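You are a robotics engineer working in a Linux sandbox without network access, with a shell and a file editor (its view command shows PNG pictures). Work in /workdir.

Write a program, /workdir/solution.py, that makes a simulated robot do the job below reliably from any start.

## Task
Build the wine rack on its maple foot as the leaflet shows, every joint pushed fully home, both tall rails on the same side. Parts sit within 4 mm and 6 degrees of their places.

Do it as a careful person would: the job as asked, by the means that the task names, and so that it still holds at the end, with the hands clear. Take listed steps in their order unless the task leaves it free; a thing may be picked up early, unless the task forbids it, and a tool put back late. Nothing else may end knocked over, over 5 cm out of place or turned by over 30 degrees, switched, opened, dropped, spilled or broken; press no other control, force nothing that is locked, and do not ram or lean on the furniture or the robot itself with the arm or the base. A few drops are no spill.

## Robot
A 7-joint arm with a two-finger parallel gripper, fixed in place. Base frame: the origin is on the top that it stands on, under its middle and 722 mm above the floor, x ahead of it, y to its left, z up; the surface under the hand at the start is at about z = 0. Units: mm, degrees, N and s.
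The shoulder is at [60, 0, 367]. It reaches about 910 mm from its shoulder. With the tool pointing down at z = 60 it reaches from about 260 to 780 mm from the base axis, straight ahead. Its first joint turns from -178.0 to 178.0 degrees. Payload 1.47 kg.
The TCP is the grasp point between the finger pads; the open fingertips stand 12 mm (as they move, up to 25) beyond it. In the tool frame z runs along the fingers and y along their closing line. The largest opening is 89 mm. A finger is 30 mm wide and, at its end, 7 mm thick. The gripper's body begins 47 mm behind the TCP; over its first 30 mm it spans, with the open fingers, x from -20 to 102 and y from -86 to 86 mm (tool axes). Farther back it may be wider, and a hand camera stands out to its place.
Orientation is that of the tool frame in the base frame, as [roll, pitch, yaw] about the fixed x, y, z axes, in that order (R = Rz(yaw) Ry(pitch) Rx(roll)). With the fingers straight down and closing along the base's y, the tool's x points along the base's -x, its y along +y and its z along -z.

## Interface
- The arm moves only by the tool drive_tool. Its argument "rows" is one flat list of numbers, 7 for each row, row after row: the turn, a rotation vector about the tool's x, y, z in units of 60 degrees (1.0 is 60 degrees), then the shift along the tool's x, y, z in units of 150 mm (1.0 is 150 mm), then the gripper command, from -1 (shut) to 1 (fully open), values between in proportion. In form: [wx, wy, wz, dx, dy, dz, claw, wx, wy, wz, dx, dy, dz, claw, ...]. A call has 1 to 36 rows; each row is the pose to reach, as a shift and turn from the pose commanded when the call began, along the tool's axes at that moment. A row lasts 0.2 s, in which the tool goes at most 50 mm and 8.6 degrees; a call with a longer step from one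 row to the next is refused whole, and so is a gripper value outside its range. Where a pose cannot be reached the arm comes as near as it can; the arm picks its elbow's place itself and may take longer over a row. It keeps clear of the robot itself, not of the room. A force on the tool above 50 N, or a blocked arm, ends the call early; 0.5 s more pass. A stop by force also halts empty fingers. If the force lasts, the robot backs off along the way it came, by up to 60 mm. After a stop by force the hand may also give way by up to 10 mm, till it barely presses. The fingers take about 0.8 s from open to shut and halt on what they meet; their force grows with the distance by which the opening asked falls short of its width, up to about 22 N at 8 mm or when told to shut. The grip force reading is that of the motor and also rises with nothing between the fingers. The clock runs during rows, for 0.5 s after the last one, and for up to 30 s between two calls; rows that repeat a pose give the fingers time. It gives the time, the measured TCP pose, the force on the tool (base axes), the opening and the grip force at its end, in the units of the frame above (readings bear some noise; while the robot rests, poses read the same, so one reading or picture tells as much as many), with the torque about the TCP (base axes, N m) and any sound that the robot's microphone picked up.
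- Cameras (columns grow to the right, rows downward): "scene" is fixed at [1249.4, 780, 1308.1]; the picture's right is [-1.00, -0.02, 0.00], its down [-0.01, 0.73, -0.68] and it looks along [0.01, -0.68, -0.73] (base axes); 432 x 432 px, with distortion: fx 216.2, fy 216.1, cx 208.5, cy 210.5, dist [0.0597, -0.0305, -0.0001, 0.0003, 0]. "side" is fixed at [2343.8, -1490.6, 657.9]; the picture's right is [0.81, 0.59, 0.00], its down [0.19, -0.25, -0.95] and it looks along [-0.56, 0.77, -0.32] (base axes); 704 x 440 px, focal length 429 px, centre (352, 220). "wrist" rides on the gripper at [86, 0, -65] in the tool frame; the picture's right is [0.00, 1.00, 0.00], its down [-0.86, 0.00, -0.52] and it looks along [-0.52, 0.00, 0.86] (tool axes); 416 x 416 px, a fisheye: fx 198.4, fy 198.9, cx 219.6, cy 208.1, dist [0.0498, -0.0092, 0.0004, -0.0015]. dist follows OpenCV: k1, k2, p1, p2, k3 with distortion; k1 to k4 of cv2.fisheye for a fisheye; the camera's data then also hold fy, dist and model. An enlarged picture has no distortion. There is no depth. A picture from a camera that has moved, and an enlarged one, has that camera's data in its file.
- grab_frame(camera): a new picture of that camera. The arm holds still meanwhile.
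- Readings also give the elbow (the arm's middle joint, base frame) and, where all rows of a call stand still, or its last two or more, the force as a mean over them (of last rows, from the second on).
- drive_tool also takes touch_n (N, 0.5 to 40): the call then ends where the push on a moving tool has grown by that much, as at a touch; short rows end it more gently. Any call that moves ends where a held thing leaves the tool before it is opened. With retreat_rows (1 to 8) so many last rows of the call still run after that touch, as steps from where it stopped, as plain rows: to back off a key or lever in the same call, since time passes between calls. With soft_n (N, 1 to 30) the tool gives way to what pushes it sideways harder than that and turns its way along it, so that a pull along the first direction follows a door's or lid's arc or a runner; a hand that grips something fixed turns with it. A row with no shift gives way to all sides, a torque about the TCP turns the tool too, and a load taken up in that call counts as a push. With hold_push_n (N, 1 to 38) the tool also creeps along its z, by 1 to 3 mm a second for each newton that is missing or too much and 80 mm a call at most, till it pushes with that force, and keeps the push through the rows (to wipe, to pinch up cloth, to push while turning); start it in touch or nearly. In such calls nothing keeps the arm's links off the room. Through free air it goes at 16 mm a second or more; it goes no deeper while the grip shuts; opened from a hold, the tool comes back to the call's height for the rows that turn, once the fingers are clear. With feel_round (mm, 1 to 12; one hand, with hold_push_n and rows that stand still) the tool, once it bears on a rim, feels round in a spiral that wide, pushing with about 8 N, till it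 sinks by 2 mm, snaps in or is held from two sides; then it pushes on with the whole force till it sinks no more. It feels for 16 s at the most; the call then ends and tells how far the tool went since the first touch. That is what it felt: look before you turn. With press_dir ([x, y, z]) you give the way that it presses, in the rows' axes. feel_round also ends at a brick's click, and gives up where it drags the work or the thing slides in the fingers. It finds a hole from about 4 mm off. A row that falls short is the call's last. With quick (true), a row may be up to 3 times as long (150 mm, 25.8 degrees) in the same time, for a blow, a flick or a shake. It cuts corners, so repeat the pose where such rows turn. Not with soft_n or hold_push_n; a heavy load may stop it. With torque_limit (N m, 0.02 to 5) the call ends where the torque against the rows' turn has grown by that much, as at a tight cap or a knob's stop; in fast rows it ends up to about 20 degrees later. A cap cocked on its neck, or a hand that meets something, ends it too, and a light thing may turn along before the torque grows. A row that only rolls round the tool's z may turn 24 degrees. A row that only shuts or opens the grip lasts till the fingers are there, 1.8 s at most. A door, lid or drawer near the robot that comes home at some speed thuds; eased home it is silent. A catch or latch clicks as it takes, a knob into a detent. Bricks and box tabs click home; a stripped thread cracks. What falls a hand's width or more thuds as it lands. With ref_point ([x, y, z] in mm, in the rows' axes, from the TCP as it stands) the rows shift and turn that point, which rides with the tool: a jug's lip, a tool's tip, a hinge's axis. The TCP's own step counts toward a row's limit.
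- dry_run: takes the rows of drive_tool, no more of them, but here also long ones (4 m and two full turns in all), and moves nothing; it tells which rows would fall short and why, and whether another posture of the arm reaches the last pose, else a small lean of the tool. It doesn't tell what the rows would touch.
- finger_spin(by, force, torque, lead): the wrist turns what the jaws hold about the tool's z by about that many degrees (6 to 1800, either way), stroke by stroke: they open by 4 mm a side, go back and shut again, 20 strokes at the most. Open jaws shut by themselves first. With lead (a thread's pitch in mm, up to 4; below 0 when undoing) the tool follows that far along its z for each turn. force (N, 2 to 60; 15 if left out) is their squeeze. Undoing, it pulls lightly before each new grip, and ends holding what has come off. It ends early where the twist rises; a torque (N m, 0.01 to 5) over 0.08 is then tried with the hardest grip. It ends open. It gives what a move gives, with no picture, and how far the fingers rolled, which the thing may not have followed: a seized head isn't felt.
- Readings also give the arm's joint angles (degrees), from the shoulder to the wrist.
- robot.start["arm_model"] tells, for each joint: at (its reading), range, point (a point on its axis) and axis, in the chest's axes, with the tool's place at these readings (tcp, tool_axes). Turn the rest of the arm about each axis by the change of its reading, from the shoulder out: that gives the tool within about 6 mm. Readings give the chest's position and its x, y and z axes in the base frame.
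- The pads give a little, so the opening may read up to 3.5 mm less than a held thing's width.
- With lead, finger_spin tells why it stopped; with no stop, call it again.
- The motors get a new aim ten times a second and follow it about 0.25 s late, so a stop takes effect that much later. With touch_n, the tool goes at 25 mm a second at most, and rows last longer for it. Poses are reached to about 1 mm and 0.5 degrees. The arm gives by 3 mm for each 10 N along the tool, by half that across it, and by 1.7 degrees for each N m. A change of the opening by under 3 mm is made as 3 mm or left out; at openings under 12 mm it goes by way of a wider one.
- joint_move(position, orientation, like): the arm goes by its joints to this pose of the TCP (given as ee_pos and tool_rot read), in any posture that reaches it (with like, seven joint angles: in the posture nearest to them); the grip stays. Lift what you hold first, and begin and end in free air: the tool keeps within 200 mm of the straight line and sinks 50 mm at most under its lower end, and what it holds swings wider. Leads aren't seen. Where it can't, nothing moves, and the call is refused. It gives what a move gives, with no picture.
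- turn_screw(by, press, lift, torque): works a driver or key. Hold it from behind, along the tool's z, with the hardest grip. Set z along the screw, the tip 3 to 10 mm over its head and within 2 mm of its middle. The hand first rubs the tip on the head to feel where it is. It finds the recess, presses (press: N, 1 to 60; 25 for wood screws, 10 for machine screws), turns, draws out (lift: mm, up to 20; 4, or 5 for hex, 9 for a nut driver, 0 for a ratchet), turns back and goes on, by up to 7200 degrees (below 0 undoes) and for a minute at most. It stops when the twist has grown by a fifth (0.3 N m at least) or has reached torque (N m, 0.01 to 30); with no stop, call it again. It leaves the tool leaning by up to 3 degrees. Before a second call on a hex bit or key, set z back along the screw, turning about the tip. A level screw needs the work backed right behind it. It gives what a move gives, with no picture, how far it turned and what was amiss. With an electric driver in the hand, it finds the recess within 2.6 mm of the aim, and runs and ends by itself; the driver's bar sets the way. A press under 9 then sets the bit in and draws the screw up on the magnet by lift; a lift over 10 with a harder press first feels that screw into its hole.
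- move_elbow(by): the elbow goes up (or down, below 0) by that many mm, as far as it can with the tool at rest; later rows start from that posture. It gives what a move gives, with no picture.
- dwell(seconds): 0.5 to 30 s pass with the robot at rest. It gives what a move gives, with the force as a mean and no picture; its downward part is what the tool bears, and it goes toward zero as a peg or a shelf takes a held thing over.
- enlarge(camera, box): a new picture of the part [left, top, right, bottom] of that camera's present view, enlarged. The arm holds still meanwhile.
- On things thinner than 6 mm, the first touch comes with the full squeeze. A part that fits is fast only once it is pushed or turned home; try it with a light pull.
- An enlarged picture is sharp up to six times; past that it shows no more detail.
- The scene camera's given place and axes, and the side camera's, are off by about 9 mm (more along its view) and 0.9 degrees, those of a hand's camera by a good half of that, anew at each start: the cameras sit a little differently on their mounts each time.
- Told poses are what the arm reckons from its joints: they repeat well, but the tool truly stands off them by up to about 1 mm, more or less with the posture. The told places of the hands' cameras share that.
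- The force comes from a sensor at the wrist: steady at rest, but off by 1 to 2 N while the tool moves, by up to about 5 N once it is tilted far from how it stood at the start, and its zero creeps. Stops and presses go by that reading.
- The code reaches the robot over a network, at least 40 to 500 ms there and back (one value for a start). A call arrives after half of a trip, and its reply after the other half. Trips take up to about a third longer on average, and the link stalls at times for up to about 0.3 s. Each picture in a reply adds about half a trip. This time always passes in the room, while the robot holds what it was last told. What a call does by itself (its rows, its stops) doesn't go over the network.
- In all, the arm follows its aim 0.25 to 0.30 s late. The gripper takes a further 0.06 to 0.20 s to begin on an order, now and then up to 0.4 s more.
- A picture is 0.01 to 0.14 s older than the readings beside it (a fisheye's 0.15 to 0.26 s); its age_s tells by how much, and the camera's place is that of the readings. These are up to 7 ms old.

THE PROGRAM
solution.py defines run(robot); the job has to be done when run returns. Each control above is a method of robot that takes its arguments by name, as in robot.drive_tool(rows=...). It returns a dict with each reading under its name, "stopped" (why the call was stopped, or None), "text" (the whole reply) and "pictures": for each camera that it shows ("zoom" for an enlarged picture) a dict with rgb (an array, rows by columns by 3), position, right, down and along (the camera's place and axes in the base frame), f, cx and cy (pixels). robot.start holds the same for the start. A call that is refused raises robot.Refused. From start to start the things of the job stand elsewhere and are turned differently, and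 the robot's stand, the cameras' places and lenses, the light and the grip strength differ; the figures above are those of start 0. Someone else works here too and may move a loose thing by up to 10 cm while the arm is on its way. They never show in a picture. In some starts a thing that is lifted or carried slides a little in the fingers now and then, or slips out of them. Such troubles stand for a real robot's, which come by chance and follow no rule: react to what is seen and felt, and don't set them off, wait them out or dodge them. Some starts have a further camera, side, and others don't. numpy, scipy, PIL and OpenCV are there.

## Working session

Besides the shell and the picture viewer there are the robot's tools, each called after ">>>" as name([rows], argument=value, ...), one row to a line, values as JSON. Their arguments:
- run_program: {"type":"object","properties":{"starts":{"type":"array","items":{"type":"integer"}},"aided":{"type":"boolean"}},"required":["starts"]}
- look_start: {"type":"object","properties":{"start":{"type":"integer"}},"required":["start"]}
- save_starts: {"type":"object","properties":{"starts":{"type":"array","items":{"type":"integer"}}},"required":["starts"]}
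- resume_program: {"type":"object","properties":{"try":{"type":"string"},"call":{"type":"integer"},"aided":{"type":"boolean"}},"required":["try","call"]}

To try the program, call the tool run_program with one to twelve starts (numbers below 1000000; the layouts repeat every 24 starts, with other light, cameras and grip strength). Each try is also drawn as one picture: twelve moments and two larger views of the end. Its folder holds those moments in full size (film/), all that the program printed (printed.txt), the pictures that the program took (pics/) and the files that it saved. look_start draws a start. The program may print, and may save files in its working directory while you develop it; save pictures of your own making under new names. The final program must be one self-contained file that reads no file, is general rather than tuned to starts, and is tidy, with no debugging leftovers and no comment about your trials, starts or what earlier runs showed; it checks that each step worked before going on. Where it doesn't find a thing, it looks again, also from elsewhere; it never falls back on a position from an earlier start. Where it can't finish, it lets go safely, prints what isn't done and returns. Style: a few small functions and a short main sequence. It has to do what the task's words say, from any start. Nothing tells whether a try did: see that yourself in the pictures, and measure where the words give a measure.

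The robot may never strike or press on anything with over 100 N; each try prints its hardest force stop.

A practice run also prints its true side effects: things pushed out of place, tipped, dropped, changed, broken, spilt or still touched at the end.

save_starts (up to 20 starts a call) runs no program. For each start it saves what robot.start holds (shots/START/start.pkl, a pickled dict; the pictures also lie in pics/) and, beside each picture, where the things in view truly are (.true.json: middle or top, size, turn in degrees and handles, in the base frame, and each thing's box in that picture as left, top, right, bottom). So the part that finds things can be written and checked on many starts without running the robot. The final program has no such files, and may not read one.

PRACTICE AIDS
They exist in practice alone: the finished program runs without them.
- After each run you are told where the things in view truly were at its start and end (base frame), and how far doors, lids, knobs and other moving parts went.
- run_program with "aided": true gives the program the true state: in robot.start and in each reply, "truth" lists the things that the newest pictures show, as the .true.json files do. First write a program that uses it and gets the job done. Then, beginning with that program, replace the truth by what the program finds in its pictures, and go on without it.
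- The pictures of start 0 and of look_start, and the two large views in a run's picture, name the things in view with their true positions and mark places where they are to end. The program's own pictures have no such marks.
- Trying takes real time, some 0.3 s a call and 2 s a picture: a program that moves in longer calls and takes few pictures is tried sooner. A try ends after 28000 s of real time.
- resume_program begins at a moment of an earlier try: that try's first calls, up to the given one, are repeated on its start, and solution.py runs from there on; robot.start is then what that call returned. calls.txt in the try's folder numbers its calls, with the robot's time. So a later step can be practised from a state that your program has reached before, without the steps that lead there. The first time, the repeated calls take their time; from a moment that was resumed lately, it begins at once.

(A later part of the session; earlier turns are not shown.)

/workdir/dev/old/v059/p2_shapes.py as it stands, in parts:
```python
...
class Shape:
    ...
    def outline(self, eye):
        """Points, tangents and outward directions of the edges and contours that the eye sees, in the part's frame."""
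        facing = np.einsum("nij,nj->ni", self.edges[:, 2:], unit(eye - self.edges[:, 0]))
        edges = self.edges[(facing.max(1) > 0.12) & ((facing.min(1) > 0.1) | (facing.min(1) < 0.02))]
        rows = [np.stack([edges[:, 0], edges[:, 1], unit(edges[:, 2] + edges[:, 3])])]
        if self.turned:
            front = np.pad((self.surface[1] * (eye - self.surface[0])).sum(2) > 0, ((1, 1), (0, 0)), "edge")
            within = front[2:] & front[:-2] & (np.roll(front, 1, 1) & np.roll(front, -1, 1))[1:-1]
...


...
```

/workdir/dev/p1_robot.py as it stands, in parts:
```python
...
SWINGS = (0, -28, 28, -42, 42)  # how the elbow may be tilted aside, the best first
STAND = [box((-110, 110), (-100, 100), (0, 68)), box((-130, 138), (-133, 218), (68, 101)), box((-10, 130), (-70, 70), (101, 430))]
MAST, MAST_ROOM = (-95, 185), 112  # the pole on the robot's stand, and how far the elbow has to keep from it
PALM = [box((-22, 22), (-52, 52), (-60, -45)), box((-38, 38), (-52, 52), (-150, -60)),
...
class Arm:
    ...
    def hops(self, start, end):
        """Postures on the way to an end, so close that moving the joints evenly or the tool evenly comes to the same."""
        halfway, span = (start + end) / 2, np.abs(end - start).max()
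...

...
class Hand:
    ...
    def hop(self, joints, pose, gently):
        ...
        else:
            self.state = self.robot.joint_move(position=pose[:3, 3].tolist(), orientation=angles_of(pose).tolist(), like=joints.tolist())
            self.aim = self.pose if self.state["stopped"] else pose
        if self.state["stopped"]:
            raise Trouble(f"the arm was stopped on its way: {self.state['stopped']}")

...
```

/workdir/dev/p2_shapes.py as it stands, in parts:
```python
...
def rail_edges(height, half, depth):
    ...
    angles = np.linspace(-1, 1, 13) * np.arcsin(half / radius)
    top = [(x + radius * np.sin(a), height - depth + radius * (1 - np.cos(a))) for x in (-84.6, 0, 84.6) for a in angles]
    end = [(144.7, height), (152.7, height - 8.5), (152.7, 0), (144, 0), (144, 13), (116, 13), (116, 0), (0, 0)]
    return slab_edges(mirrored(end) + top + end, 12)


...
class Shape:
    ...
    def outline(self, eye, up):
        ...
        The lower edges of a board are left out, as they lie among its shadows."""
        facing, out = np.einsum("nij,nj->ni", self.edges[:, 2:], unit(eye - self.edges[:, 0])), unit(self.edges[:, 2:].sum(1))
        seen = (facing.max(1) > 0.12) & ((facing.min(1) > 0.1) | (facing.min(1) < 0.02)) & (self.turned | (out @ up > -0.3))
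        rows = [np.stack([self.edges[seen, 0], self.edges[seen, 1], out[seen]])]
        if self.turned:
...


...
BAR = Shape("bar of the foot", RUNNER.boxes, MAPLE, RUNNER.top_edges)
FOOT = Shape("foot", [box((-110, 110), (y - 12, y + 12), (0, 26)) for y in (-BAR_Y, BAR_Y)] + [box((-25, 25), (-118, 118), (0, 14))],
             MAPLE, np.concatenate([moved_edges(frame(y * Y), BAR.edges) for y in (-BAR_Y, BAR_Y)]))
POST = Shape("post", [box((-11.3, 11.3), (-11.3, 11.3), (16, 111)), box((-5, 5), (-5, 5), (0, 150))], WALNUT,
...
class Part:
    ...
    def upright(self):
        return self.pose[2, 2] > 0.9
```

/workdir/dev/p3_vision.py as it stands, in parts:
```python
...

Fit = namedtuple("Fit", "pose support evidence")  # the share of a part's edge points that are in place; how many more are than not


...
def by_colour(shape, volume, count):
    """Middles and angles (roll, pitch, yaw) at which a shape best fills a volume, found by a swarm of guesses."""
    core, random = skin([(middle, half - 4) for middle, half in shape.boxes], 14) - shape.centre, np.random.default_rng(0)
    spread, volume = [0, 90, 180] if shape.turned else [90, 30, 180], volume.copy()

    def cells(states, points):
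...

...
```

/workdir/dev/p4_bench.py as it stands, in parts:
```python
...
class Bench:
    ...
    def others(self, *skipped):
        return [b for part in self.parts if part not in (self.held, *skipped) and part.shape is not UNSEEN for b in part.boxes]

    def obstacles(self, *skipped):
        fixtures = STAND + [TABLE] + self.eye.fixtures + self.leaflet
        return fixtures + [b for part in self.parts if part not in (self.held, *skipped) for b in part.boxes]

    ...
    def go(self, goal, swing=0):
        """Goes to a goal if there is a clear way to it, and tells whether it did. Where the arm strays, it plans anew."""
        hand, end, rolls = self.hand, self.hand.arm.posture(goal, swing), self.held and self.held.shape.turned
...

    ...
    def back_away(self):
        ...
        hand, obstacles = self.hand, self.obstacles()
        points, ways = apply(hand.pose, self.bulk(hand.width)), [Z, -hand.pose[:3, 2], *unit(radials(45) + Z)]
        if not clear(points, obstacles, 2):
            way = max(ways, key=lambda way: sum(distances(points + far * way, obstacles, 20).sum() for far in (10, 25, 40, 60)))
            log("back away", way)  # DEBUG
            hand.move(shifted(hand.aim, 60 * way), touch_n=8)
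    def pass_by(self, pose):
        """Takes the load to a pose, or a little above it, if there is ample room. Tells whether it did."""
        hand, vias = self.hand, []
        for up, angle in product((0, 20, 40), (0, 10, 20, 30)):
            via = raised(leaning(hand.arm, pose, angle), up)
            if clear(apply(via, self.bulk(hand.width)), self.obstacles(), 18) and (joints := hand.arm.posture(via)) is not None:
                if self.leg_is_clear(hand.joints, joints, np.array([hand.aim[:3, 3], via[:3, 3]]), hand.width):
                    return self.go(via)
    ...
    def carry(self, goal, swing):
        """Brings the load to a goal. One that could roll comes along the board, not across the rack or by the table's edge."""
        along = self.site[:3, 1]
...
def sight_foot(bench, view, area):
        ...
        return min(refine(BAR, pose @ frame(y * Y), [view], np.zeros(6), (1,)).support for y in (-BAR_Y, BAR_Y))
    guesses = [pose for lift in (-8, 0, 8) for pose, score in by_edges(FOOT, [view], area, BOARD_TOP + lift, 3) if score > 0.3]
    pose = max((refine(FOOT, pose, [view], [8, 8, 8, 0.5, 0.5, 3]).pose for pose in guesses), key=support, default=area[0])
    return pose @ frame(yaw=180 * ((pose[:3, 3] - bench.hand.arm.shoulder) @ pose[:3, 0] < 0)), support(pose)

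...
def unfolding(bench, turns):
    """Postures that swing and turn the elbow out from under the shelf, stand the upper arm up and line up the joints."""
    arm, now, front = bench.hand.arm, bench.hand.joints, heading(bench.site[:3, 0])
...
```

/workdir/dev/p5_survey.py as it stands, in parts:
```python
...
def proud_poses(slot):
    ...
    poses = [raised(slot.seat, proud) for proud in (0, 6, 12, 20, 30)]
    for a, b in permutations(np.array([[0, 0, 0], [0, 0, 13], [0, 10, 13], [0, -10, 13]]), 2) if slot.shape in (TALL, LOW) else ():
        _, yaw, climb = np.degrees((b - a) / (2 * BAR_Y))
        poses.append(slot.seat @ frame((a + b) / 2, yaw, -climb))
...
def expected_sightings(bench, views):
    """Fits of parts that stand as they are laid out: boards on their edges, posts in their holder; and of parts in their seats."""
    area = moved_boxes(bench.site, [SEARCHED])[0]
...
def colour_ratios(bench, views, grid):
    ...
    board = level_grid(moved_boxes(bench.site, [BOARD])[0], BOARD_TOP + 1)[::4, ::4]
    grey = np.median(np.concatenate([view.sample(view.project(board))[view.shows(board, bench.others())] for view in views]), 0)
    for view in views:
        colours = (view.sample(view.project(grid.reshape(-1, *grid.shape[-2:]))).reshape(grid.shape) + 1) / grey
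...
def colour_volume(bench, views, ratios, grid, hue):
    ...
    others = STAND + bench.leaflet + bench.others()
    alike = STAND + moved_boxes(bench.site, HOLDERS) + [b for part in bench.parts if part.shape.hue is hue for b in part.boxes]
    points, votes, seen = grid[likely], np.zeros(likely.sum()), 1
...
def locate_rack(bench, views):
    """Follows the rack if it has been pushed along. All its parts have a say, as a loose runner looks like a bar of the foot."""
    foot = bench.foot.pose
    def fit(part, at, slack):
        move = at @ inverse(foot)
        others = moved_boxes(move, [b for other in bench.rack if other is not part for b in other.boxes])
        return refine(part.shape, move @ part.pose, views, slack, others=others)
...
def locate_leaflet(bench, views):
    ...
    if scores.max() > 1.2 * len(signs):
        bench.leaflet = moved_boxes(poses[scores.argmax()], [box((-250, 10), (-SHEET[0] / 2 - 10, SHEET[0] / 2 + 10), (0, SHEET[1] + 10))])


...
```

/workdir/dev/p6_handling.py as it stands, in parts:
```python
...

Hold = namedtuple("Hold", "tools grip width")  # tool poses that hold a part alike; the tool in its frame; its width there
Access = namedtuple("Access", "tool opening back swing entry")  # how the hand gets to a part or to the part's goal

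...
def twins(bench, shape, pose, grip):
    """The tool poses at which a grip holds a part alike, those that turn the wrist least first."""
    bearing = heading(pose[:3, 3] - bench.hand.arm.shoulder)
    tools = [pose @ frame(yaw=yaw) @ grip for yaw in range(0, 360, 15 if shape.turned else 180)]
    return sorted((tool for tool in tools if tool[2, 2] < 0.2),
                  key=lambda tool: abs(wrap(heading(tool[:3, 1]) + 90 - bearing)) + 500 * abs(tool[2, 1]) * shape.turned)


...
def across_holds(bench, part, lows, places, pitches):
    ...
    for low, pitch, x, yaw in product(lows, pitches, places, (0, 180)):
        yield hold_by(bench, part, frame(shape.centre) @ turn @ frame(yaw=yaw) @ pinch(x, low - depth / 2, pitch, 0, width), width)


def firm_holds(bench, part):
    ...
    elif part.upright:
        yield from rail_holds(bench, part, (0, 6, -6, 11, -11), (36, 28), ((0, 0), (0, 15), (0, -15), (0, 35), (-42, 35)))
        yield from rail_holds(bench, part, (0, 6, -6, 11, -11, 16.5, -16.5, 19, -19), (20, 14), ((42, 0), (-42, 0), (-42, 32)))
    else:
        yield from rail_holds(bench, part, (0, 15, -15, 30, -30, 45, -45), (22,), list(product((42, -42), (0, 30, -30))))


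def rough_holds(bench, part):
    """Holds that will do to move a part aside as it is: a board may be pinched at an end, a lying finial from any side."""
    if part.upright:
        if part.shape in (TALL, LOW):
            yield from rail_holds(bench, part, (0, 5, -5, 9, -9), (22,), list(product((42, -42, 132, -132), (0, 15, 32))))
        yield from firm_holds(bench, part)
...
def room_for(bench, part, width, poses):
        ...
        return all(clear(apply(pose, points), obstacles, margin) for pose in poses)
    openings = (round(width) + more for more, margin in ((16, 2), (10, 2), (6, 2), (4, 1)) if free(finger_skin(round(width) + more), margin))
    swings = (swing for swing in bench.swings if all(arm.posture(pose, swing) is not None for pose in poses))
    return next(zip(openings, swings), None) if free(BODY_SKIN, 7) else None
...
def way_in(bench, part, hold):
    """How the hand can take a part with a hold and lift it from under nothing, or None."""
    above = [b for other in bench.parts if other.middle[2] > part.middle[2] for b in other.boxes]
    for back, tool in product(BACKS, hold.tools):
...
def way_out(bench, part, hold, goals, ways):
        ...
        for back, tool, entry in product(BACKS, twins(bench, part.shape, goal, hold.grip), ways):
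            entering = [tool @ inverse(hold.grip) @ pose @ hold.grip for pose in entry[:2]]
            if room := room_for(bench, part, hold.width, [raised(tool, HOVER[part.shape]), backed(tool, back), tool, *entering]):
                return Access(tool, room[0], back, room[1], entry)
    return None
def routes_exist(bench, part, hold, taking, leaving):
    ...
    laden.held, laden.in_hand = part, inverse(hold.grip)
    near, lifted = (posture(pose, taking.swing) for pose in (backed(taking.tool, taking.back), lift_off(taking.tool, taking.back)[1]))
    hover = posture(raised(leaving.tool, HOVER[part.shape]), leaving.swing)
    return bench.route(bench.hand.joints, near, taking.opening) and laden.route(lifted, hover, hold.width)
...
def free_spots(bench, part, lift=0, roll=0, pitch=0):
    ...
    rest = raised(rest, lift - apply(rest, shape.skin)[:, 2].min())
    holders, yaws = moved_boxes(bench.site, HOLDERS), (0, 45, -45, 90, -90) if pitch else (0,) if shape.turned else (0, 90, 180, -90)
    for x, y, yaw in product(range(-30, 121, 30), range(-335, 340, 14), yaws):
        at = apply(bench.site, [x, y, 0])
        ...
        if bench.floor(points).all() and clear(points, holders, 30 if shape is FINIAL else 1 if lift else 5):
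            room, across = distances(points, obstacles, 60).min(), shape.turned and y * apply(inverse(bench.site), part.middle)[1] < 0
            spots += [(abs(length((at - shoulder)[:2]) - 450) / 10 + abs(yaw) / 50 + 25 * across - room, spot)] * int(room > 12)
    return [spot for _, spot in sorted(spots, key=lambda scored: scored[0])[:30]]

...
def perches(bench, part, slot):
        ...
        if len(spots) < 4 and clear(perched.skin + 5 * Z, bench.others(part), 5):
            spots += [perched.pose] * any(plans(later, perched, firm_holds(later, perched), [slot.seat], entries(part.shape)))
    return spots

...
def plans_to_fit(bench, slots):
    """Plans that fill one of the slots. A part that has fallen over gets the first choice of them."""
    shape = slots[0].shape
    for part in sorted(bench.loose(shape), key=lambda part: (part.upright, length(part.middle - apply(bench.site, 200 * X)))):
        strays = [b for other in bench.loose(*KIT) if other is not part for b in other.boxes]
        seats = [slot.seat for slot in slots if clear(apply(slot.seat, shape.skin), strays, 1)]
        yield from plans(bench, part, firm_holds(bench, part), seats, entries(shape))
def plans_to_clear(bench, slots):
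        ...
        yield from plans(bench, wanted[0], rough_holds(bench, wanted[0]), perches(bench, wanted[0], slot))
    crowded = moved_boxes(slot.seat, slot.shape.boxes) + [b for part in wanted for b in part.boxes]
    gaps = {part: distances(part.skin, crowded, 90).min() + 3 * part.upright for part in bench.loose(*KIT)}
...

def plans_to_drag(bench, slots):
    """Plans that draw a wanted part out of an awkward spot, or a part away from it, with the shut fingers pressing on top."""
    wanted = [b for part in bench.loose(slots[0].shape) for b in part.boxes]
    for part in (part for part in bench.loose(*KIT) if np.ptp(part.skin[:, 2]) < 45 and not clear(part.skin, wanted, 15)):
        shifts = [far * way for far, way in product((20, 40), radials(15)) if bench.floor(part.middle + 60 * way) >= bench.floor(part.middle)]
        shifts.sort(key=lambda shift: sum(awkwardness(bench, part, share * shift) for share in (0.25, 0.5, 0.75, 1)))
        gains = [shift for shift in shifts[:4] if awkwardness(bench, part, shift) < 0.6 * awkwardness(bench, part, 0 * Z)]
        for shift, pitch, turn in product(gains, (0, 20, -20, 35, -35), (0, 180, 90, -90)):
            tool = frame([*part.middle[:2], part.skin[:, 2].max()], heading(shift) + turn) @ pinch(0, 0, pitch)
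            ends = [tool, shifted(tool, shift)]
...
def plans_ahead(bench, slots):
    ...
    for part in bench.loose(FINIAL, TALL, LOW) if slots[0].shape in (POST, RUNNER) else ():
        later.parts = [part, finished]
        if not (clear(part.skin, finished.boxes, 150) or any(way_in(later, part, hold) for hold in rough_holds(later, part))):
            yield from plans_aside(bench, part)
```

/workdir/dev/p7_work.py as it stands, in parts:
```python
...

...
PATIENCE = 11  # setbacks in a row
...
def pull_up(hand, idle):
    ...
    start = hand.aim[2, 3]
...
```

```bash
cd /workdir/dev; python - <<'EOF'
from sub import sub
sub('p1_robot.py',
("STAND = [box((-110, 110), (-100, 100), (0, 68)), box((-130, 138), (-133, 218), (68, 101)), box((-10, 130), (-70, 70), (101, 430))]",
 "STAND = [box((-110, 110), (-100, 100), (0, 68)), box((-130, 138), (-133, 218), (68, 101)),\n         box((-10, 130), (-70, 70), (101, 430))]"),
('"""Postures on the way to an end, so close that moving the joints evenly or the tool evenly comes to the same."""',
 '"""Postures on the way to an end, so close that moving the joints or the tool evenly comes to the same."""'),
("""            self.state = self.robot.joint_move(position=pose[:3, 3].tolist(), orientation=angles_of(pose).tolist(), like=joints.tolist())
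""","""            self.state = self.robot.joint_move(position=pose[:3, 3].tolist(), orientation=angles_of(pose).tolist(),
                                               like=joints.tolist())
"""))
sub('p2_shapes.py',
("""    top = [(x + radius * np.sin(a), height - depth + radius * (1 - np.cos(a))) for x in (-84.6, 0, 84.6) for a in angles]
""","""    top = [(x + radius * np.sin(a), height - depth + radius * (1 - np.cos(a)))
           for x, a in product((-84.6, 0, 84.6), angles)]
"""),
("""        facing, out = np.einsum("nij,nj->ni", self.edges[:, 2:], unit(eye - self.edges[:, 0])), unit(self.edges[:, 2:].sum(1))
        seen = (facing.max(1) > 0.12) & ((facing.min(1) > 0.1) | (facing.min(1) < 0.02)) & (self.turned | (out @ up > -0.3))
""","""        facing = np.einsum("nij,nj->ni", self.edges[:, 2:], unit(eye - self.edges[:, 0]))
        out = unit(self.edges[:, 2:].sum(1))
        grazing = (facing.min(1) >= 0.02) & (facing.min(1) <= 0.1)
        seen = (facing.max(1) > 0.12) & ~grazing & (self.turned | (out @ up > -0.3))
"""),
("""FOOT = Shape("foot", [box((-110, 110), (y - 12, y + 12), (0, 26)) for y in (-BAR_Y, BAR_Y)] + [box((-25, 25), (-118, 118), (0, 14))],
""","""SPINE = box((-25, 25), (-118, 118), (0, 14))
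FOOT = Shape("foot", [box((-110, 110), (y - 12, y + 12), (0, 26)) for y in (-BAR_Y, BAR_Y)] + [SPINE],
"""))
sub('p3_vision.py',
("""Fit = namedtuple("Fit", "pose support evidence")  # the share of a part's edge points that are in place; how many more are than not
""","""# support is the share of a part's edge points that are in place, evidence is how many more of them are than are not
Fit = namedtuple("Fit", "pose support evidence")
"""),
("""    core, random = skin([(middle, half - 4) for middle, half in shape.boxes], 14) - shape.centre, np.random.default_rng(0)
    spread, volume = [0, 90, 180] if shape.turned else [90, 30, 180], volume.copy()
""","""    core = skin([(middle, half - 4) for middle, half in shape.boxes], 14) - shape.centre
    spread = [0, 90, 180] if shape.turned else [90, 30, 180]
    volume, random = volume.copy(), np.random.default_rng(0)
"""))
sub('p4_bench.py',
("""        return [b for part in self.parts if part not in (self.held, *skipped) and part.shape is not UNSEEN for b in part.boxes]
""","""        return boxes_of(part for part in self.parts if part not in (self.held, *skipped) and part.shape is not UNSEEN)
"""),
("fixtures + [b for part in self.parts if part not in (self.held, *skipped) for b in part.boxes]",
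 "fixtures + boxes_of(part for part in self.parts if part not in (self.held, *skipped))"),
('"""Goes to a goal if there is a clear way to it, and tells whether it did. Where the arm strays, it plans anew."""',
 '"""Goes to a goal if there is a clear way, and tells whether it did. Where the arm strays, it plans anew."""'),
("""        points, ways = apply(hand.pose, self.bulk(hand.width)), [Z, -hand.pose[:3, 2], *unit(radials(45) + Z)]
        if not clear(points, obstacles, 2):
            way = max(ways, key=lambda way: sum(distances(points + far * way, obstacles, 20).sum() for far in (10, 25, 40, 60)))
""","""        points = apply(hand.pose, self.bulk(hand.width))

        def room(way):
            return sum(distances(points + far * way, obstacles, 20).sum() for far in (10, 25, 40, 60))
        if not clear(points, obstacles, 2):
            way = max([Z, -hand.pose[:3, 2], *unit(radials(45) + Z)], key=room)
"""),
("""        hand, vias = self.hand, []
        for up, angle in product((0, 20, 40), (0, 10, 20, 30)):
            via = raised(leaning(hand.arm, pose, angle), up)
            if clear(apply(via, self.bulk(hand.width)), self.obstacles(), 18) and (joints := hand.arm.posture(via)) is not None:
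""","""        hand, points, vias = self.hand, self.bulk(self.hand.width), []
        for up, angle in product((0, 20, 40), (0, 10, 20, 30)):
            via = raised(leaning(hand.arm, pose, angle), up)
            if clear(apply(via, points), self.obstacles(), 18) and (joints := hand.arm.posture(via)) is not None:
"""),
('"""Brings the load to a goal. One that could roll comes along the board, not across the rack or by the table\'s edge."""',
 '"""Brings the load to a goal. One that can roll keeps over the board, off the rack and the table\'s edge."""'),
("""    guesses = [pose for lift in (-8, 0, 8) for pose, score in by_edges(FOOT, [view], area, BOARD_TOP + lift, 3) if score > 0.3]
    pose = max((refine(FOOT, pose, [view], [8, 8, 8, 0.5, 0.5, 3]).pose for pose in guesses), key=support, default=area[0])
""","""    matches = [match for lift in (-8, 0, 8) for match in by_edges(FOOT, [view], area, BOARD_TOP + lift, 3)]
    poses = [refine(FOOT, pose, [view], [8, 8, 8, 0.5, 0.5, 3]).pose for pose, score in matches if score > 0.3]
    pose = max(poses, key=support, default=area[0])
"""),
('"""Postures that swing and turn the elbow out from under the shelf, stand the upper arm up and line up the joints."""',
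 '"""Postures that bring the elbow out from under the shelf, stand the upper arm up and line up the joints."""'))
open('/workdir/dev/p2_shapes.py','a').write('')
sub('p2_shapes.py',("""        return self.pose[2, 2] > 0.9
""","""        return self.pose[2, 2] > 0.9


def boxes_of(parts):
    return [b for part in parts for b in part.boxes]
"""))
sub('p5_survey.py',
("""    for a, b in permutations(np.array([[0, 0, 0], [0, 0, 13], [0, 10, 13], [0, -10, 13]]), 2) if slot.shape in (TALL, LOW) else ():
""","""    ends = [[0, 0, 0], [0, 0, 13], [0, 10, 13], [0, -10, 13]] if slot.shape in (TALL, LOW) else []
    for a, b in permutations(np.array(ends), 2):
"""),
('"""Fits of parts that stand as they are laid out: boards on their edges, posts in their holder; and of parts in their seats."""',
 '"""Fits of boards that stand on their edges, of posts in their holder, and of parts in their seats."""'),
("""    grey = np.median(np.concatenate([view.sample(view.project(board))[view.shows(board, bench.others())] for view in views]), 0)
""","""    samples = [view.sample(view.project(board))[view.shows(board, bench.others())] for view in views]
    grey = np.median(np.concatenate(samples), 0)
"""),
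("[b for part in bench.parts if part.shape.hue is hue for b in part.boxes]","boxes_of(part for part in bench.parts if part.shape.hue is hue)"),
("[b for other in bench.rack if other is not part for b in other.boxes]","boxes_of(other for other in bench.rack if other is not part)"),
('"""Follows the rack if it has been pushed along. All its parts have a say, as a loose runner looks like a bar of the foot."""',
 '"""Follows the rack if it has been pushed. All its parts have a say, as a runner looks like a bar of the foot."""'),
("""        bench.leaflet = moved_boxes(poses[scores.argmax()], [box((-250, 10), (-SHEET[0] / 2 - 10, SHEET[0] / 2 + 10), (0, SHEET[1] + 10))])
""","""        half, height = SHEET[0] / 2 + 10, SHEET[1] + 10
        bench.leaflet = moved_boxes(poses[scores.argmax()], [box((-250, 10), (-half, half), (0, height))])
"""))
sub('p6_handling.py',
("""Hold = namedtuple("Hold", "tools grip width")  # tool poses that hold a part alike; the tool in its frame; its width there
""","""Hold = namedtuple("Hold", "tools grip width")  # tool poses that hold a part alike; the tool in its frame; its width
"""),
("""    bearing = heading(pose[:3, 3] - bench.hand.arm.shoulder)
    tools = [pose @ frame(yaw=yaw) @ grip for yaw in range(0, 360, 15 if shape.turned else 180)]
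    return sorted((tool for tool in tools if tool[2, 2] < 0.2),
                  key=lambda tool: abs(wrap(heading(tool[:3, 1]) + 90 - bearing)) + 500 * abs(tool[2, 1]) * shape.turned)
""","""    def strain(tool):
        return abs(wrap(heading(tool[:3, 1]) + 90 - bearing)) + 500 * abs(tool[2, 1]) * shape.turned
    bearing = heading(pose[:3, 3] - bench.hand.arm.shoulder)
    tools = [pose @ frame(yaw=yaw) @ grip for yaw in range(0, 360, 15 if shape.turned else 180)]
    return sorted((tool for tool in tools if tool[2, 2] < 0.2), key=strain)
"""),
("""        yield hold_by(bench, part, frame(shape.centre) @ turn @ frame(yaw=yaw) @ pinch(x, low - depth / 2, pitch, 0, width), width)
""","""        grip = frame(shape.centre) @ turn @ frame(yaw=yaw) @ pinch(x, low - depth / 2, pitch, 0, width)
        yield hold_by(bench, part, grip, width)
"""),
("""        yield from rail_holds(bench, part, (0, 6, -6, 11, -11), (36, 28), ((0, 0), (0, 15), (0, -15), (0, 35), (-42, 35)))
        yield from rail_holds(bench, part, (0, 6, -6, 11, -11, 16.5, -16.5, 19, -19), (20, 14), ((42, 0), (-42, 0), (-42, 32)))
    else:
        yield from rail_holds(bench, part, (0, 15, -15, 30, -30, 45, -45), (22,), list(product((42, -42), (0, 30, -30))))
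""","""        rolls = (0, 6, -6, 11, -11, 16.5, -16.5, 19, -19)
        yield from rail_holds(bench, part, rolls[:5], (36, 28), ((0, 0), (0, 15), (0, -15), (0, 35), (-42, 35)))
        yield from rail_holds(bench, part, rolls, (20, 14), ((42, 0), (-42, 0), (-42, 32)))
    else:
        yield from rail_holds(bench, part, (0, 15, -15, 30, -30, 45, -45), (22,), product((42, -42), (0, 30, -30)))
"""),
('"""Holds that will do to move a part aside as it is: a board may be pinched at an end, a lying finial from any side."""',
 '"""Holds that will do to move a part aside as it is: a board by an end, a lying finial from any side."""'),
("list(product((42, -42, 132, -132), (0, 15, 32)))","product((42, -42, 132, -132), (0, 15, 32))"),
("""    openings = (round(width) + more for more, margin in ((16, 2), (10, 2), (6, 2), (4, 1)) if free(finger_skin(round(width) + more), margin))
""","""    margins = {round(width) + more: margin for more, margin in ((16, 2), (10, 2), (6, 2), (4, 1))}
    openings = (opening for opening, margin in margins.items() if free(finger_skin(opening), margin))
"""),
("[b for other in bench.parts if other.middle[2] > part.middle[2] for b in other.boxes]","boxes_of(other for other in bench.parts if other.middle[2] > part.middle[2])"),
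("""            entering = [tool @ inverse(hold.grip) @ pose @ hold.grip for pose in entry[:2]]
            if room := room_for(bench, part, hold.width, [raised(tool, HOVER[part.shape]), backed(tool, back), tool, *entering]):
""","""            poses = [raised(tool, HOVER[part.shape]), backed(tool, back), tool]
            poses += [tool @ inverse(hold.grip) @ pose @ hold.grip for pose in entry[:2]]
            if room := room_for(bench, part, hold.width, poses):
"""),
("""    near, lifted = (posture(pose, taking.swing) for pose in (backed(taking.tool, taking.back), lift_off(taking.tool, taking.back)[1]))
""","""    near = posture(backed(taking.tool, taking.back), taking.swing)
    lifted = posture(lift_off(taking.tool, taking.back)[1], taking.swing)
"""),
("""    holders, yaws = moved_boxes(bench.site, HOLDERS), (0, 45, -45, 90, -90) if pitch else (0,) if shape.turned else (0, 90, 180, -90)
""","""    holders, side = moved_boxes(bench.site, HOLDERS), apply(inverse(bench.site), part.middle)[1]
    yaws = (0, 45, -45, 90, -90) if pitch else (0,) if shape.turned else (0, 90, 180, -90)
"""),
("""            room, across = distances(points, obstacles, 60).min(), shape.turned and y * apply(inverse(bench.site), part.middle)[1] < 0
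            spots += [(abs(length((at - shoulder)[:2]) - 450) / 10 + abs(yaw) / 50 + 25 * across - room, spot)] * int(room > 12)
""","""            room, across = distances(points, obstacles, 60).min(), shape.turned and y * side < 0
            if room > 12:
                spots.append((abs(length((at - shoulder)[:2]) - 450) / 10 + abs(yaw) / 50 + 25 * across - room, spot))
"""),
("""            spots += [perched.pose] * any(plans(later, perched, firm_holds(later, perched), [slot.seat], entries(part.shape)))
""","""            if any(plans(later, perched, firm_holds(later, perched), [slot.seat], entries(part.shape))):
                spots.append(perched.pose)
"""),
("""    shape = slots[0].shape
    for part in sorted(bench.loose(shape), key=lambda part: (part.upright, length(part.middle - apply(bench.site, 200 * X)))):
        strays = [b for other in bench.loose(*KIT) if other is not part for b in other.boxes]
""","""    shape, far_side = slots[0].shape, apply(bench.site, 200 * X)
    for part in sorted(bench.loose(shape), key=lambda part: (part.upright, length(part.middle - far_side))):
        strays = boxes_of(other for other in bench.loose(*KIT) if other is not part)
"""),
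("[b for part in wanted for b in part.boxes]","boxes_of(wanted)"),
('''def plans_to_drag(bench, slots):
    """Plans that draw a wanted part out of an awkward spot, or a part away from it, with the shut fingers pressing on top."""
    wanted = [b for part in bench.loose(slots[0].shape) for b in part.boxes]
    for part in (part for part in bench.loose(*KIT) if np.ptp(part.skin[:, 2]) < 45 and not clear(part.skin, wanted, 15)):
        shifts = [far * way for far, way in product((20, 40), radials(15)) if bench.floor(part.middle + 60 * way) >= bench.floor(part.middle)]
        shifts.sort(key=lambda shift: sum(awkwardness(bench, part, share * shift) for share in (0.25, 0.5, 0.75, 1)))
        gains = [shift for shift in shifts[:4] if awkwardness(bench, part, shift) < 0.6 * awkwardness(bench, part, 0 * Z)]
        for shift, pitch, turn in product(gains, (0, 20, -20, 35, -35), (0, 180, 90, -90)):
''','''def easing_shifts(bench, part):
    """Shifts that leave a part much less awkward and do not take it off the board."""
    ways = [way for way in radials(15) if bench.floor(part.middle + 60 * way) >= bench.floor(part.middle)]
    shifts = [far * way for far, way in product((20, 40), ways)]
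    shifts.sort(key=lambda shift: sum(awkwardness(bench, part, share * shift) for share in (0.25, 0.5, 0.75, 1)))
    return [shift for shift in shifts[:4] if awkwardness(bench, part, shift) < 0.6 * awkwardness(bench, part, 0 * Z)]


def plans_to_drag(bench, slots):
    """Plans that draw a wanted part out of an awkward spot, or a part away from it, under the shut fingers."""
    wanted, flat = boxes_of(bench.loose(slots[0].shape)), (p for p in bench.loose(*KIT) if np.ptp(p.skin[:, 2]) < 45)
    for part in (part for part in flat if not clear(part.skin, wanted, 15)):
        for shift, pitch, turn in product(easing_shifts(bench, part), (0, 20, -20, 35, -35), (0, 180, 90, -90)):
'''),
("""        later.parts = [part, finished]
        if not (clear(part.skin, finished.boxes, 150) or any(way_in(later, part, hold) for hold in rough_holds(later, part))):
""","""        later.parts, near = [part, finished], not clear(part.skin, finished.boxes, 150)
        if near and not any(way_in(later, part, hold) for hold in rough_holds(later, part)):
"""))
sub('p7_work.py',
("SEARCH = ((0, 0), (-2, 0), (2, 0), (-1, 2), (-1, -2), (1, 2), (1, -2), (-4, 0), (4, 0))  # where a seat is tried, in turn",
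 "SEARCH = ((0, 0), (-2, 0), (2, 0), (-1, 2), (-1, -2), (1, 2), (1, -2), (-4, 0), (4, 0))  # where a seat is tried"),
('"""Lifts what the fingers hold; where it sticks, with a steady pull and giving way sideways. Tells whether it came."""',
 '"""Lifts what the fingers hold; where it sticks, by a steady pull that yields sideways. Tells whether it came."""'),
("""    shifts = [raised(part.pose, -drop) @ frame(pivot, pitch=tilt) @ frame(-pivot) for drop, tilt in product((0, 4, 8, 12), tilts)]
    slid = max((refine(part.shape, pose, views, [2, 1, 3, 0.2, 3, flat], pivot=pivot) for pose in shifts), key=lambda fit: fit.evidence)
""","""    poses = [raised(part.pose, -drop) @ frame(pivot, pitch=tilt) @ frame(-pivot)
             for drop, tilt in product((0, 4, 8, 12), tilts)]
    slid = max((refine(part.shape, pose, views, [2, 1, 3, 0.2, 3, flat], pivot=pivot) for pose in poses),
               key=lambda fit: fit.evidence)
"""),
('"""Feels the held part into its seat, through the stages of its entry. Gives the goal as felt, or None after a miss."""',
 '"""Feels the held part into its seat through the stages of its entry. Gives the goal as felt; None after a miss."""'),
('"""Lowers the held part into a seat and pushes it home, or lifts it again if it has missed. Tells whether it went in."""',
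 '"""Lowers the held part into a seat and pushes it home, or lifts it after a miss. Tells whether it went in."""'),
("""    if gap > 2.5 and not shape.turned:  # drawn out now, it could take the rack along; rocked between loose fingers, it drops in
""","""    # A jammed board could take the rack along if it were drawn out; rocked between loose fingers, it drops in.
    if gap > 2.5 and not shape.turned:
"""),
('''    """What to do next and the plan for it: fill an open slot, or make room for that. After setbacks it turns to other grips."""
    shape = min((slot.shape for slot in bench.open_slots()), key=lambda shape: any(part.upright for part in bench.loose(shape)))
''','''    """What to do next and its plan: fill an open slot, or make room for that. After setbacks it tries other grips."""
    shapes = [slot.shape for slot in bench.open_slots()]
    shape = min(shapes, key=lambda shape: any(part.upright for part in bench.loose(shape)))
'''),
("""    left = [f"{count - fitted.count(shape)} x {shape.name}" for shape, count in KIT.items() if fitted.count(shape) < count]
""","""    left = [f"{KIT[shape] - fitted.count(shape)} x {shape.name}" for shape in KIT if fitted.count(shape) < KIT[shape]]
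"""))
EOF
cd ..; python dev/final.py; awk 'length>120{print FNR": "$0}' solution.py; dev/mk.sh dev/e6.py; cd dev;  export OMP_NUM_THREADS=1 OPENBLAS_NUM_THREADS=1; python -W ignore t61.py | tail -3; python -W ignore t47.py 089_start3046 860;  python -W ignore t47.py 085_start3009 600 | tail -4
```

```text
1737 lines
  fit 0.81 [ 42.8   76.04  30.72  -0.06 179.94   0.17]
seen finial [ 42.8   76.04  30.72  -0.06 179.94   0.17] [ 387.82 -314.07   42.72] 0.81
assemble post [135. 368.  77.] 3.5
park finial [-174.  212.   -1.] 1.8
assemble finial [120. 267.  12.] 1.2
drag tall rail [  47. -309.   16.] 11.2
[  48. -310.   50.  132. -101.   23.] [-10.35  38.64   0.  ]
park tall rail [  37. -271.   16.] 2.9
assemble tall rail [ -1.   2. 154.] 1.1
```

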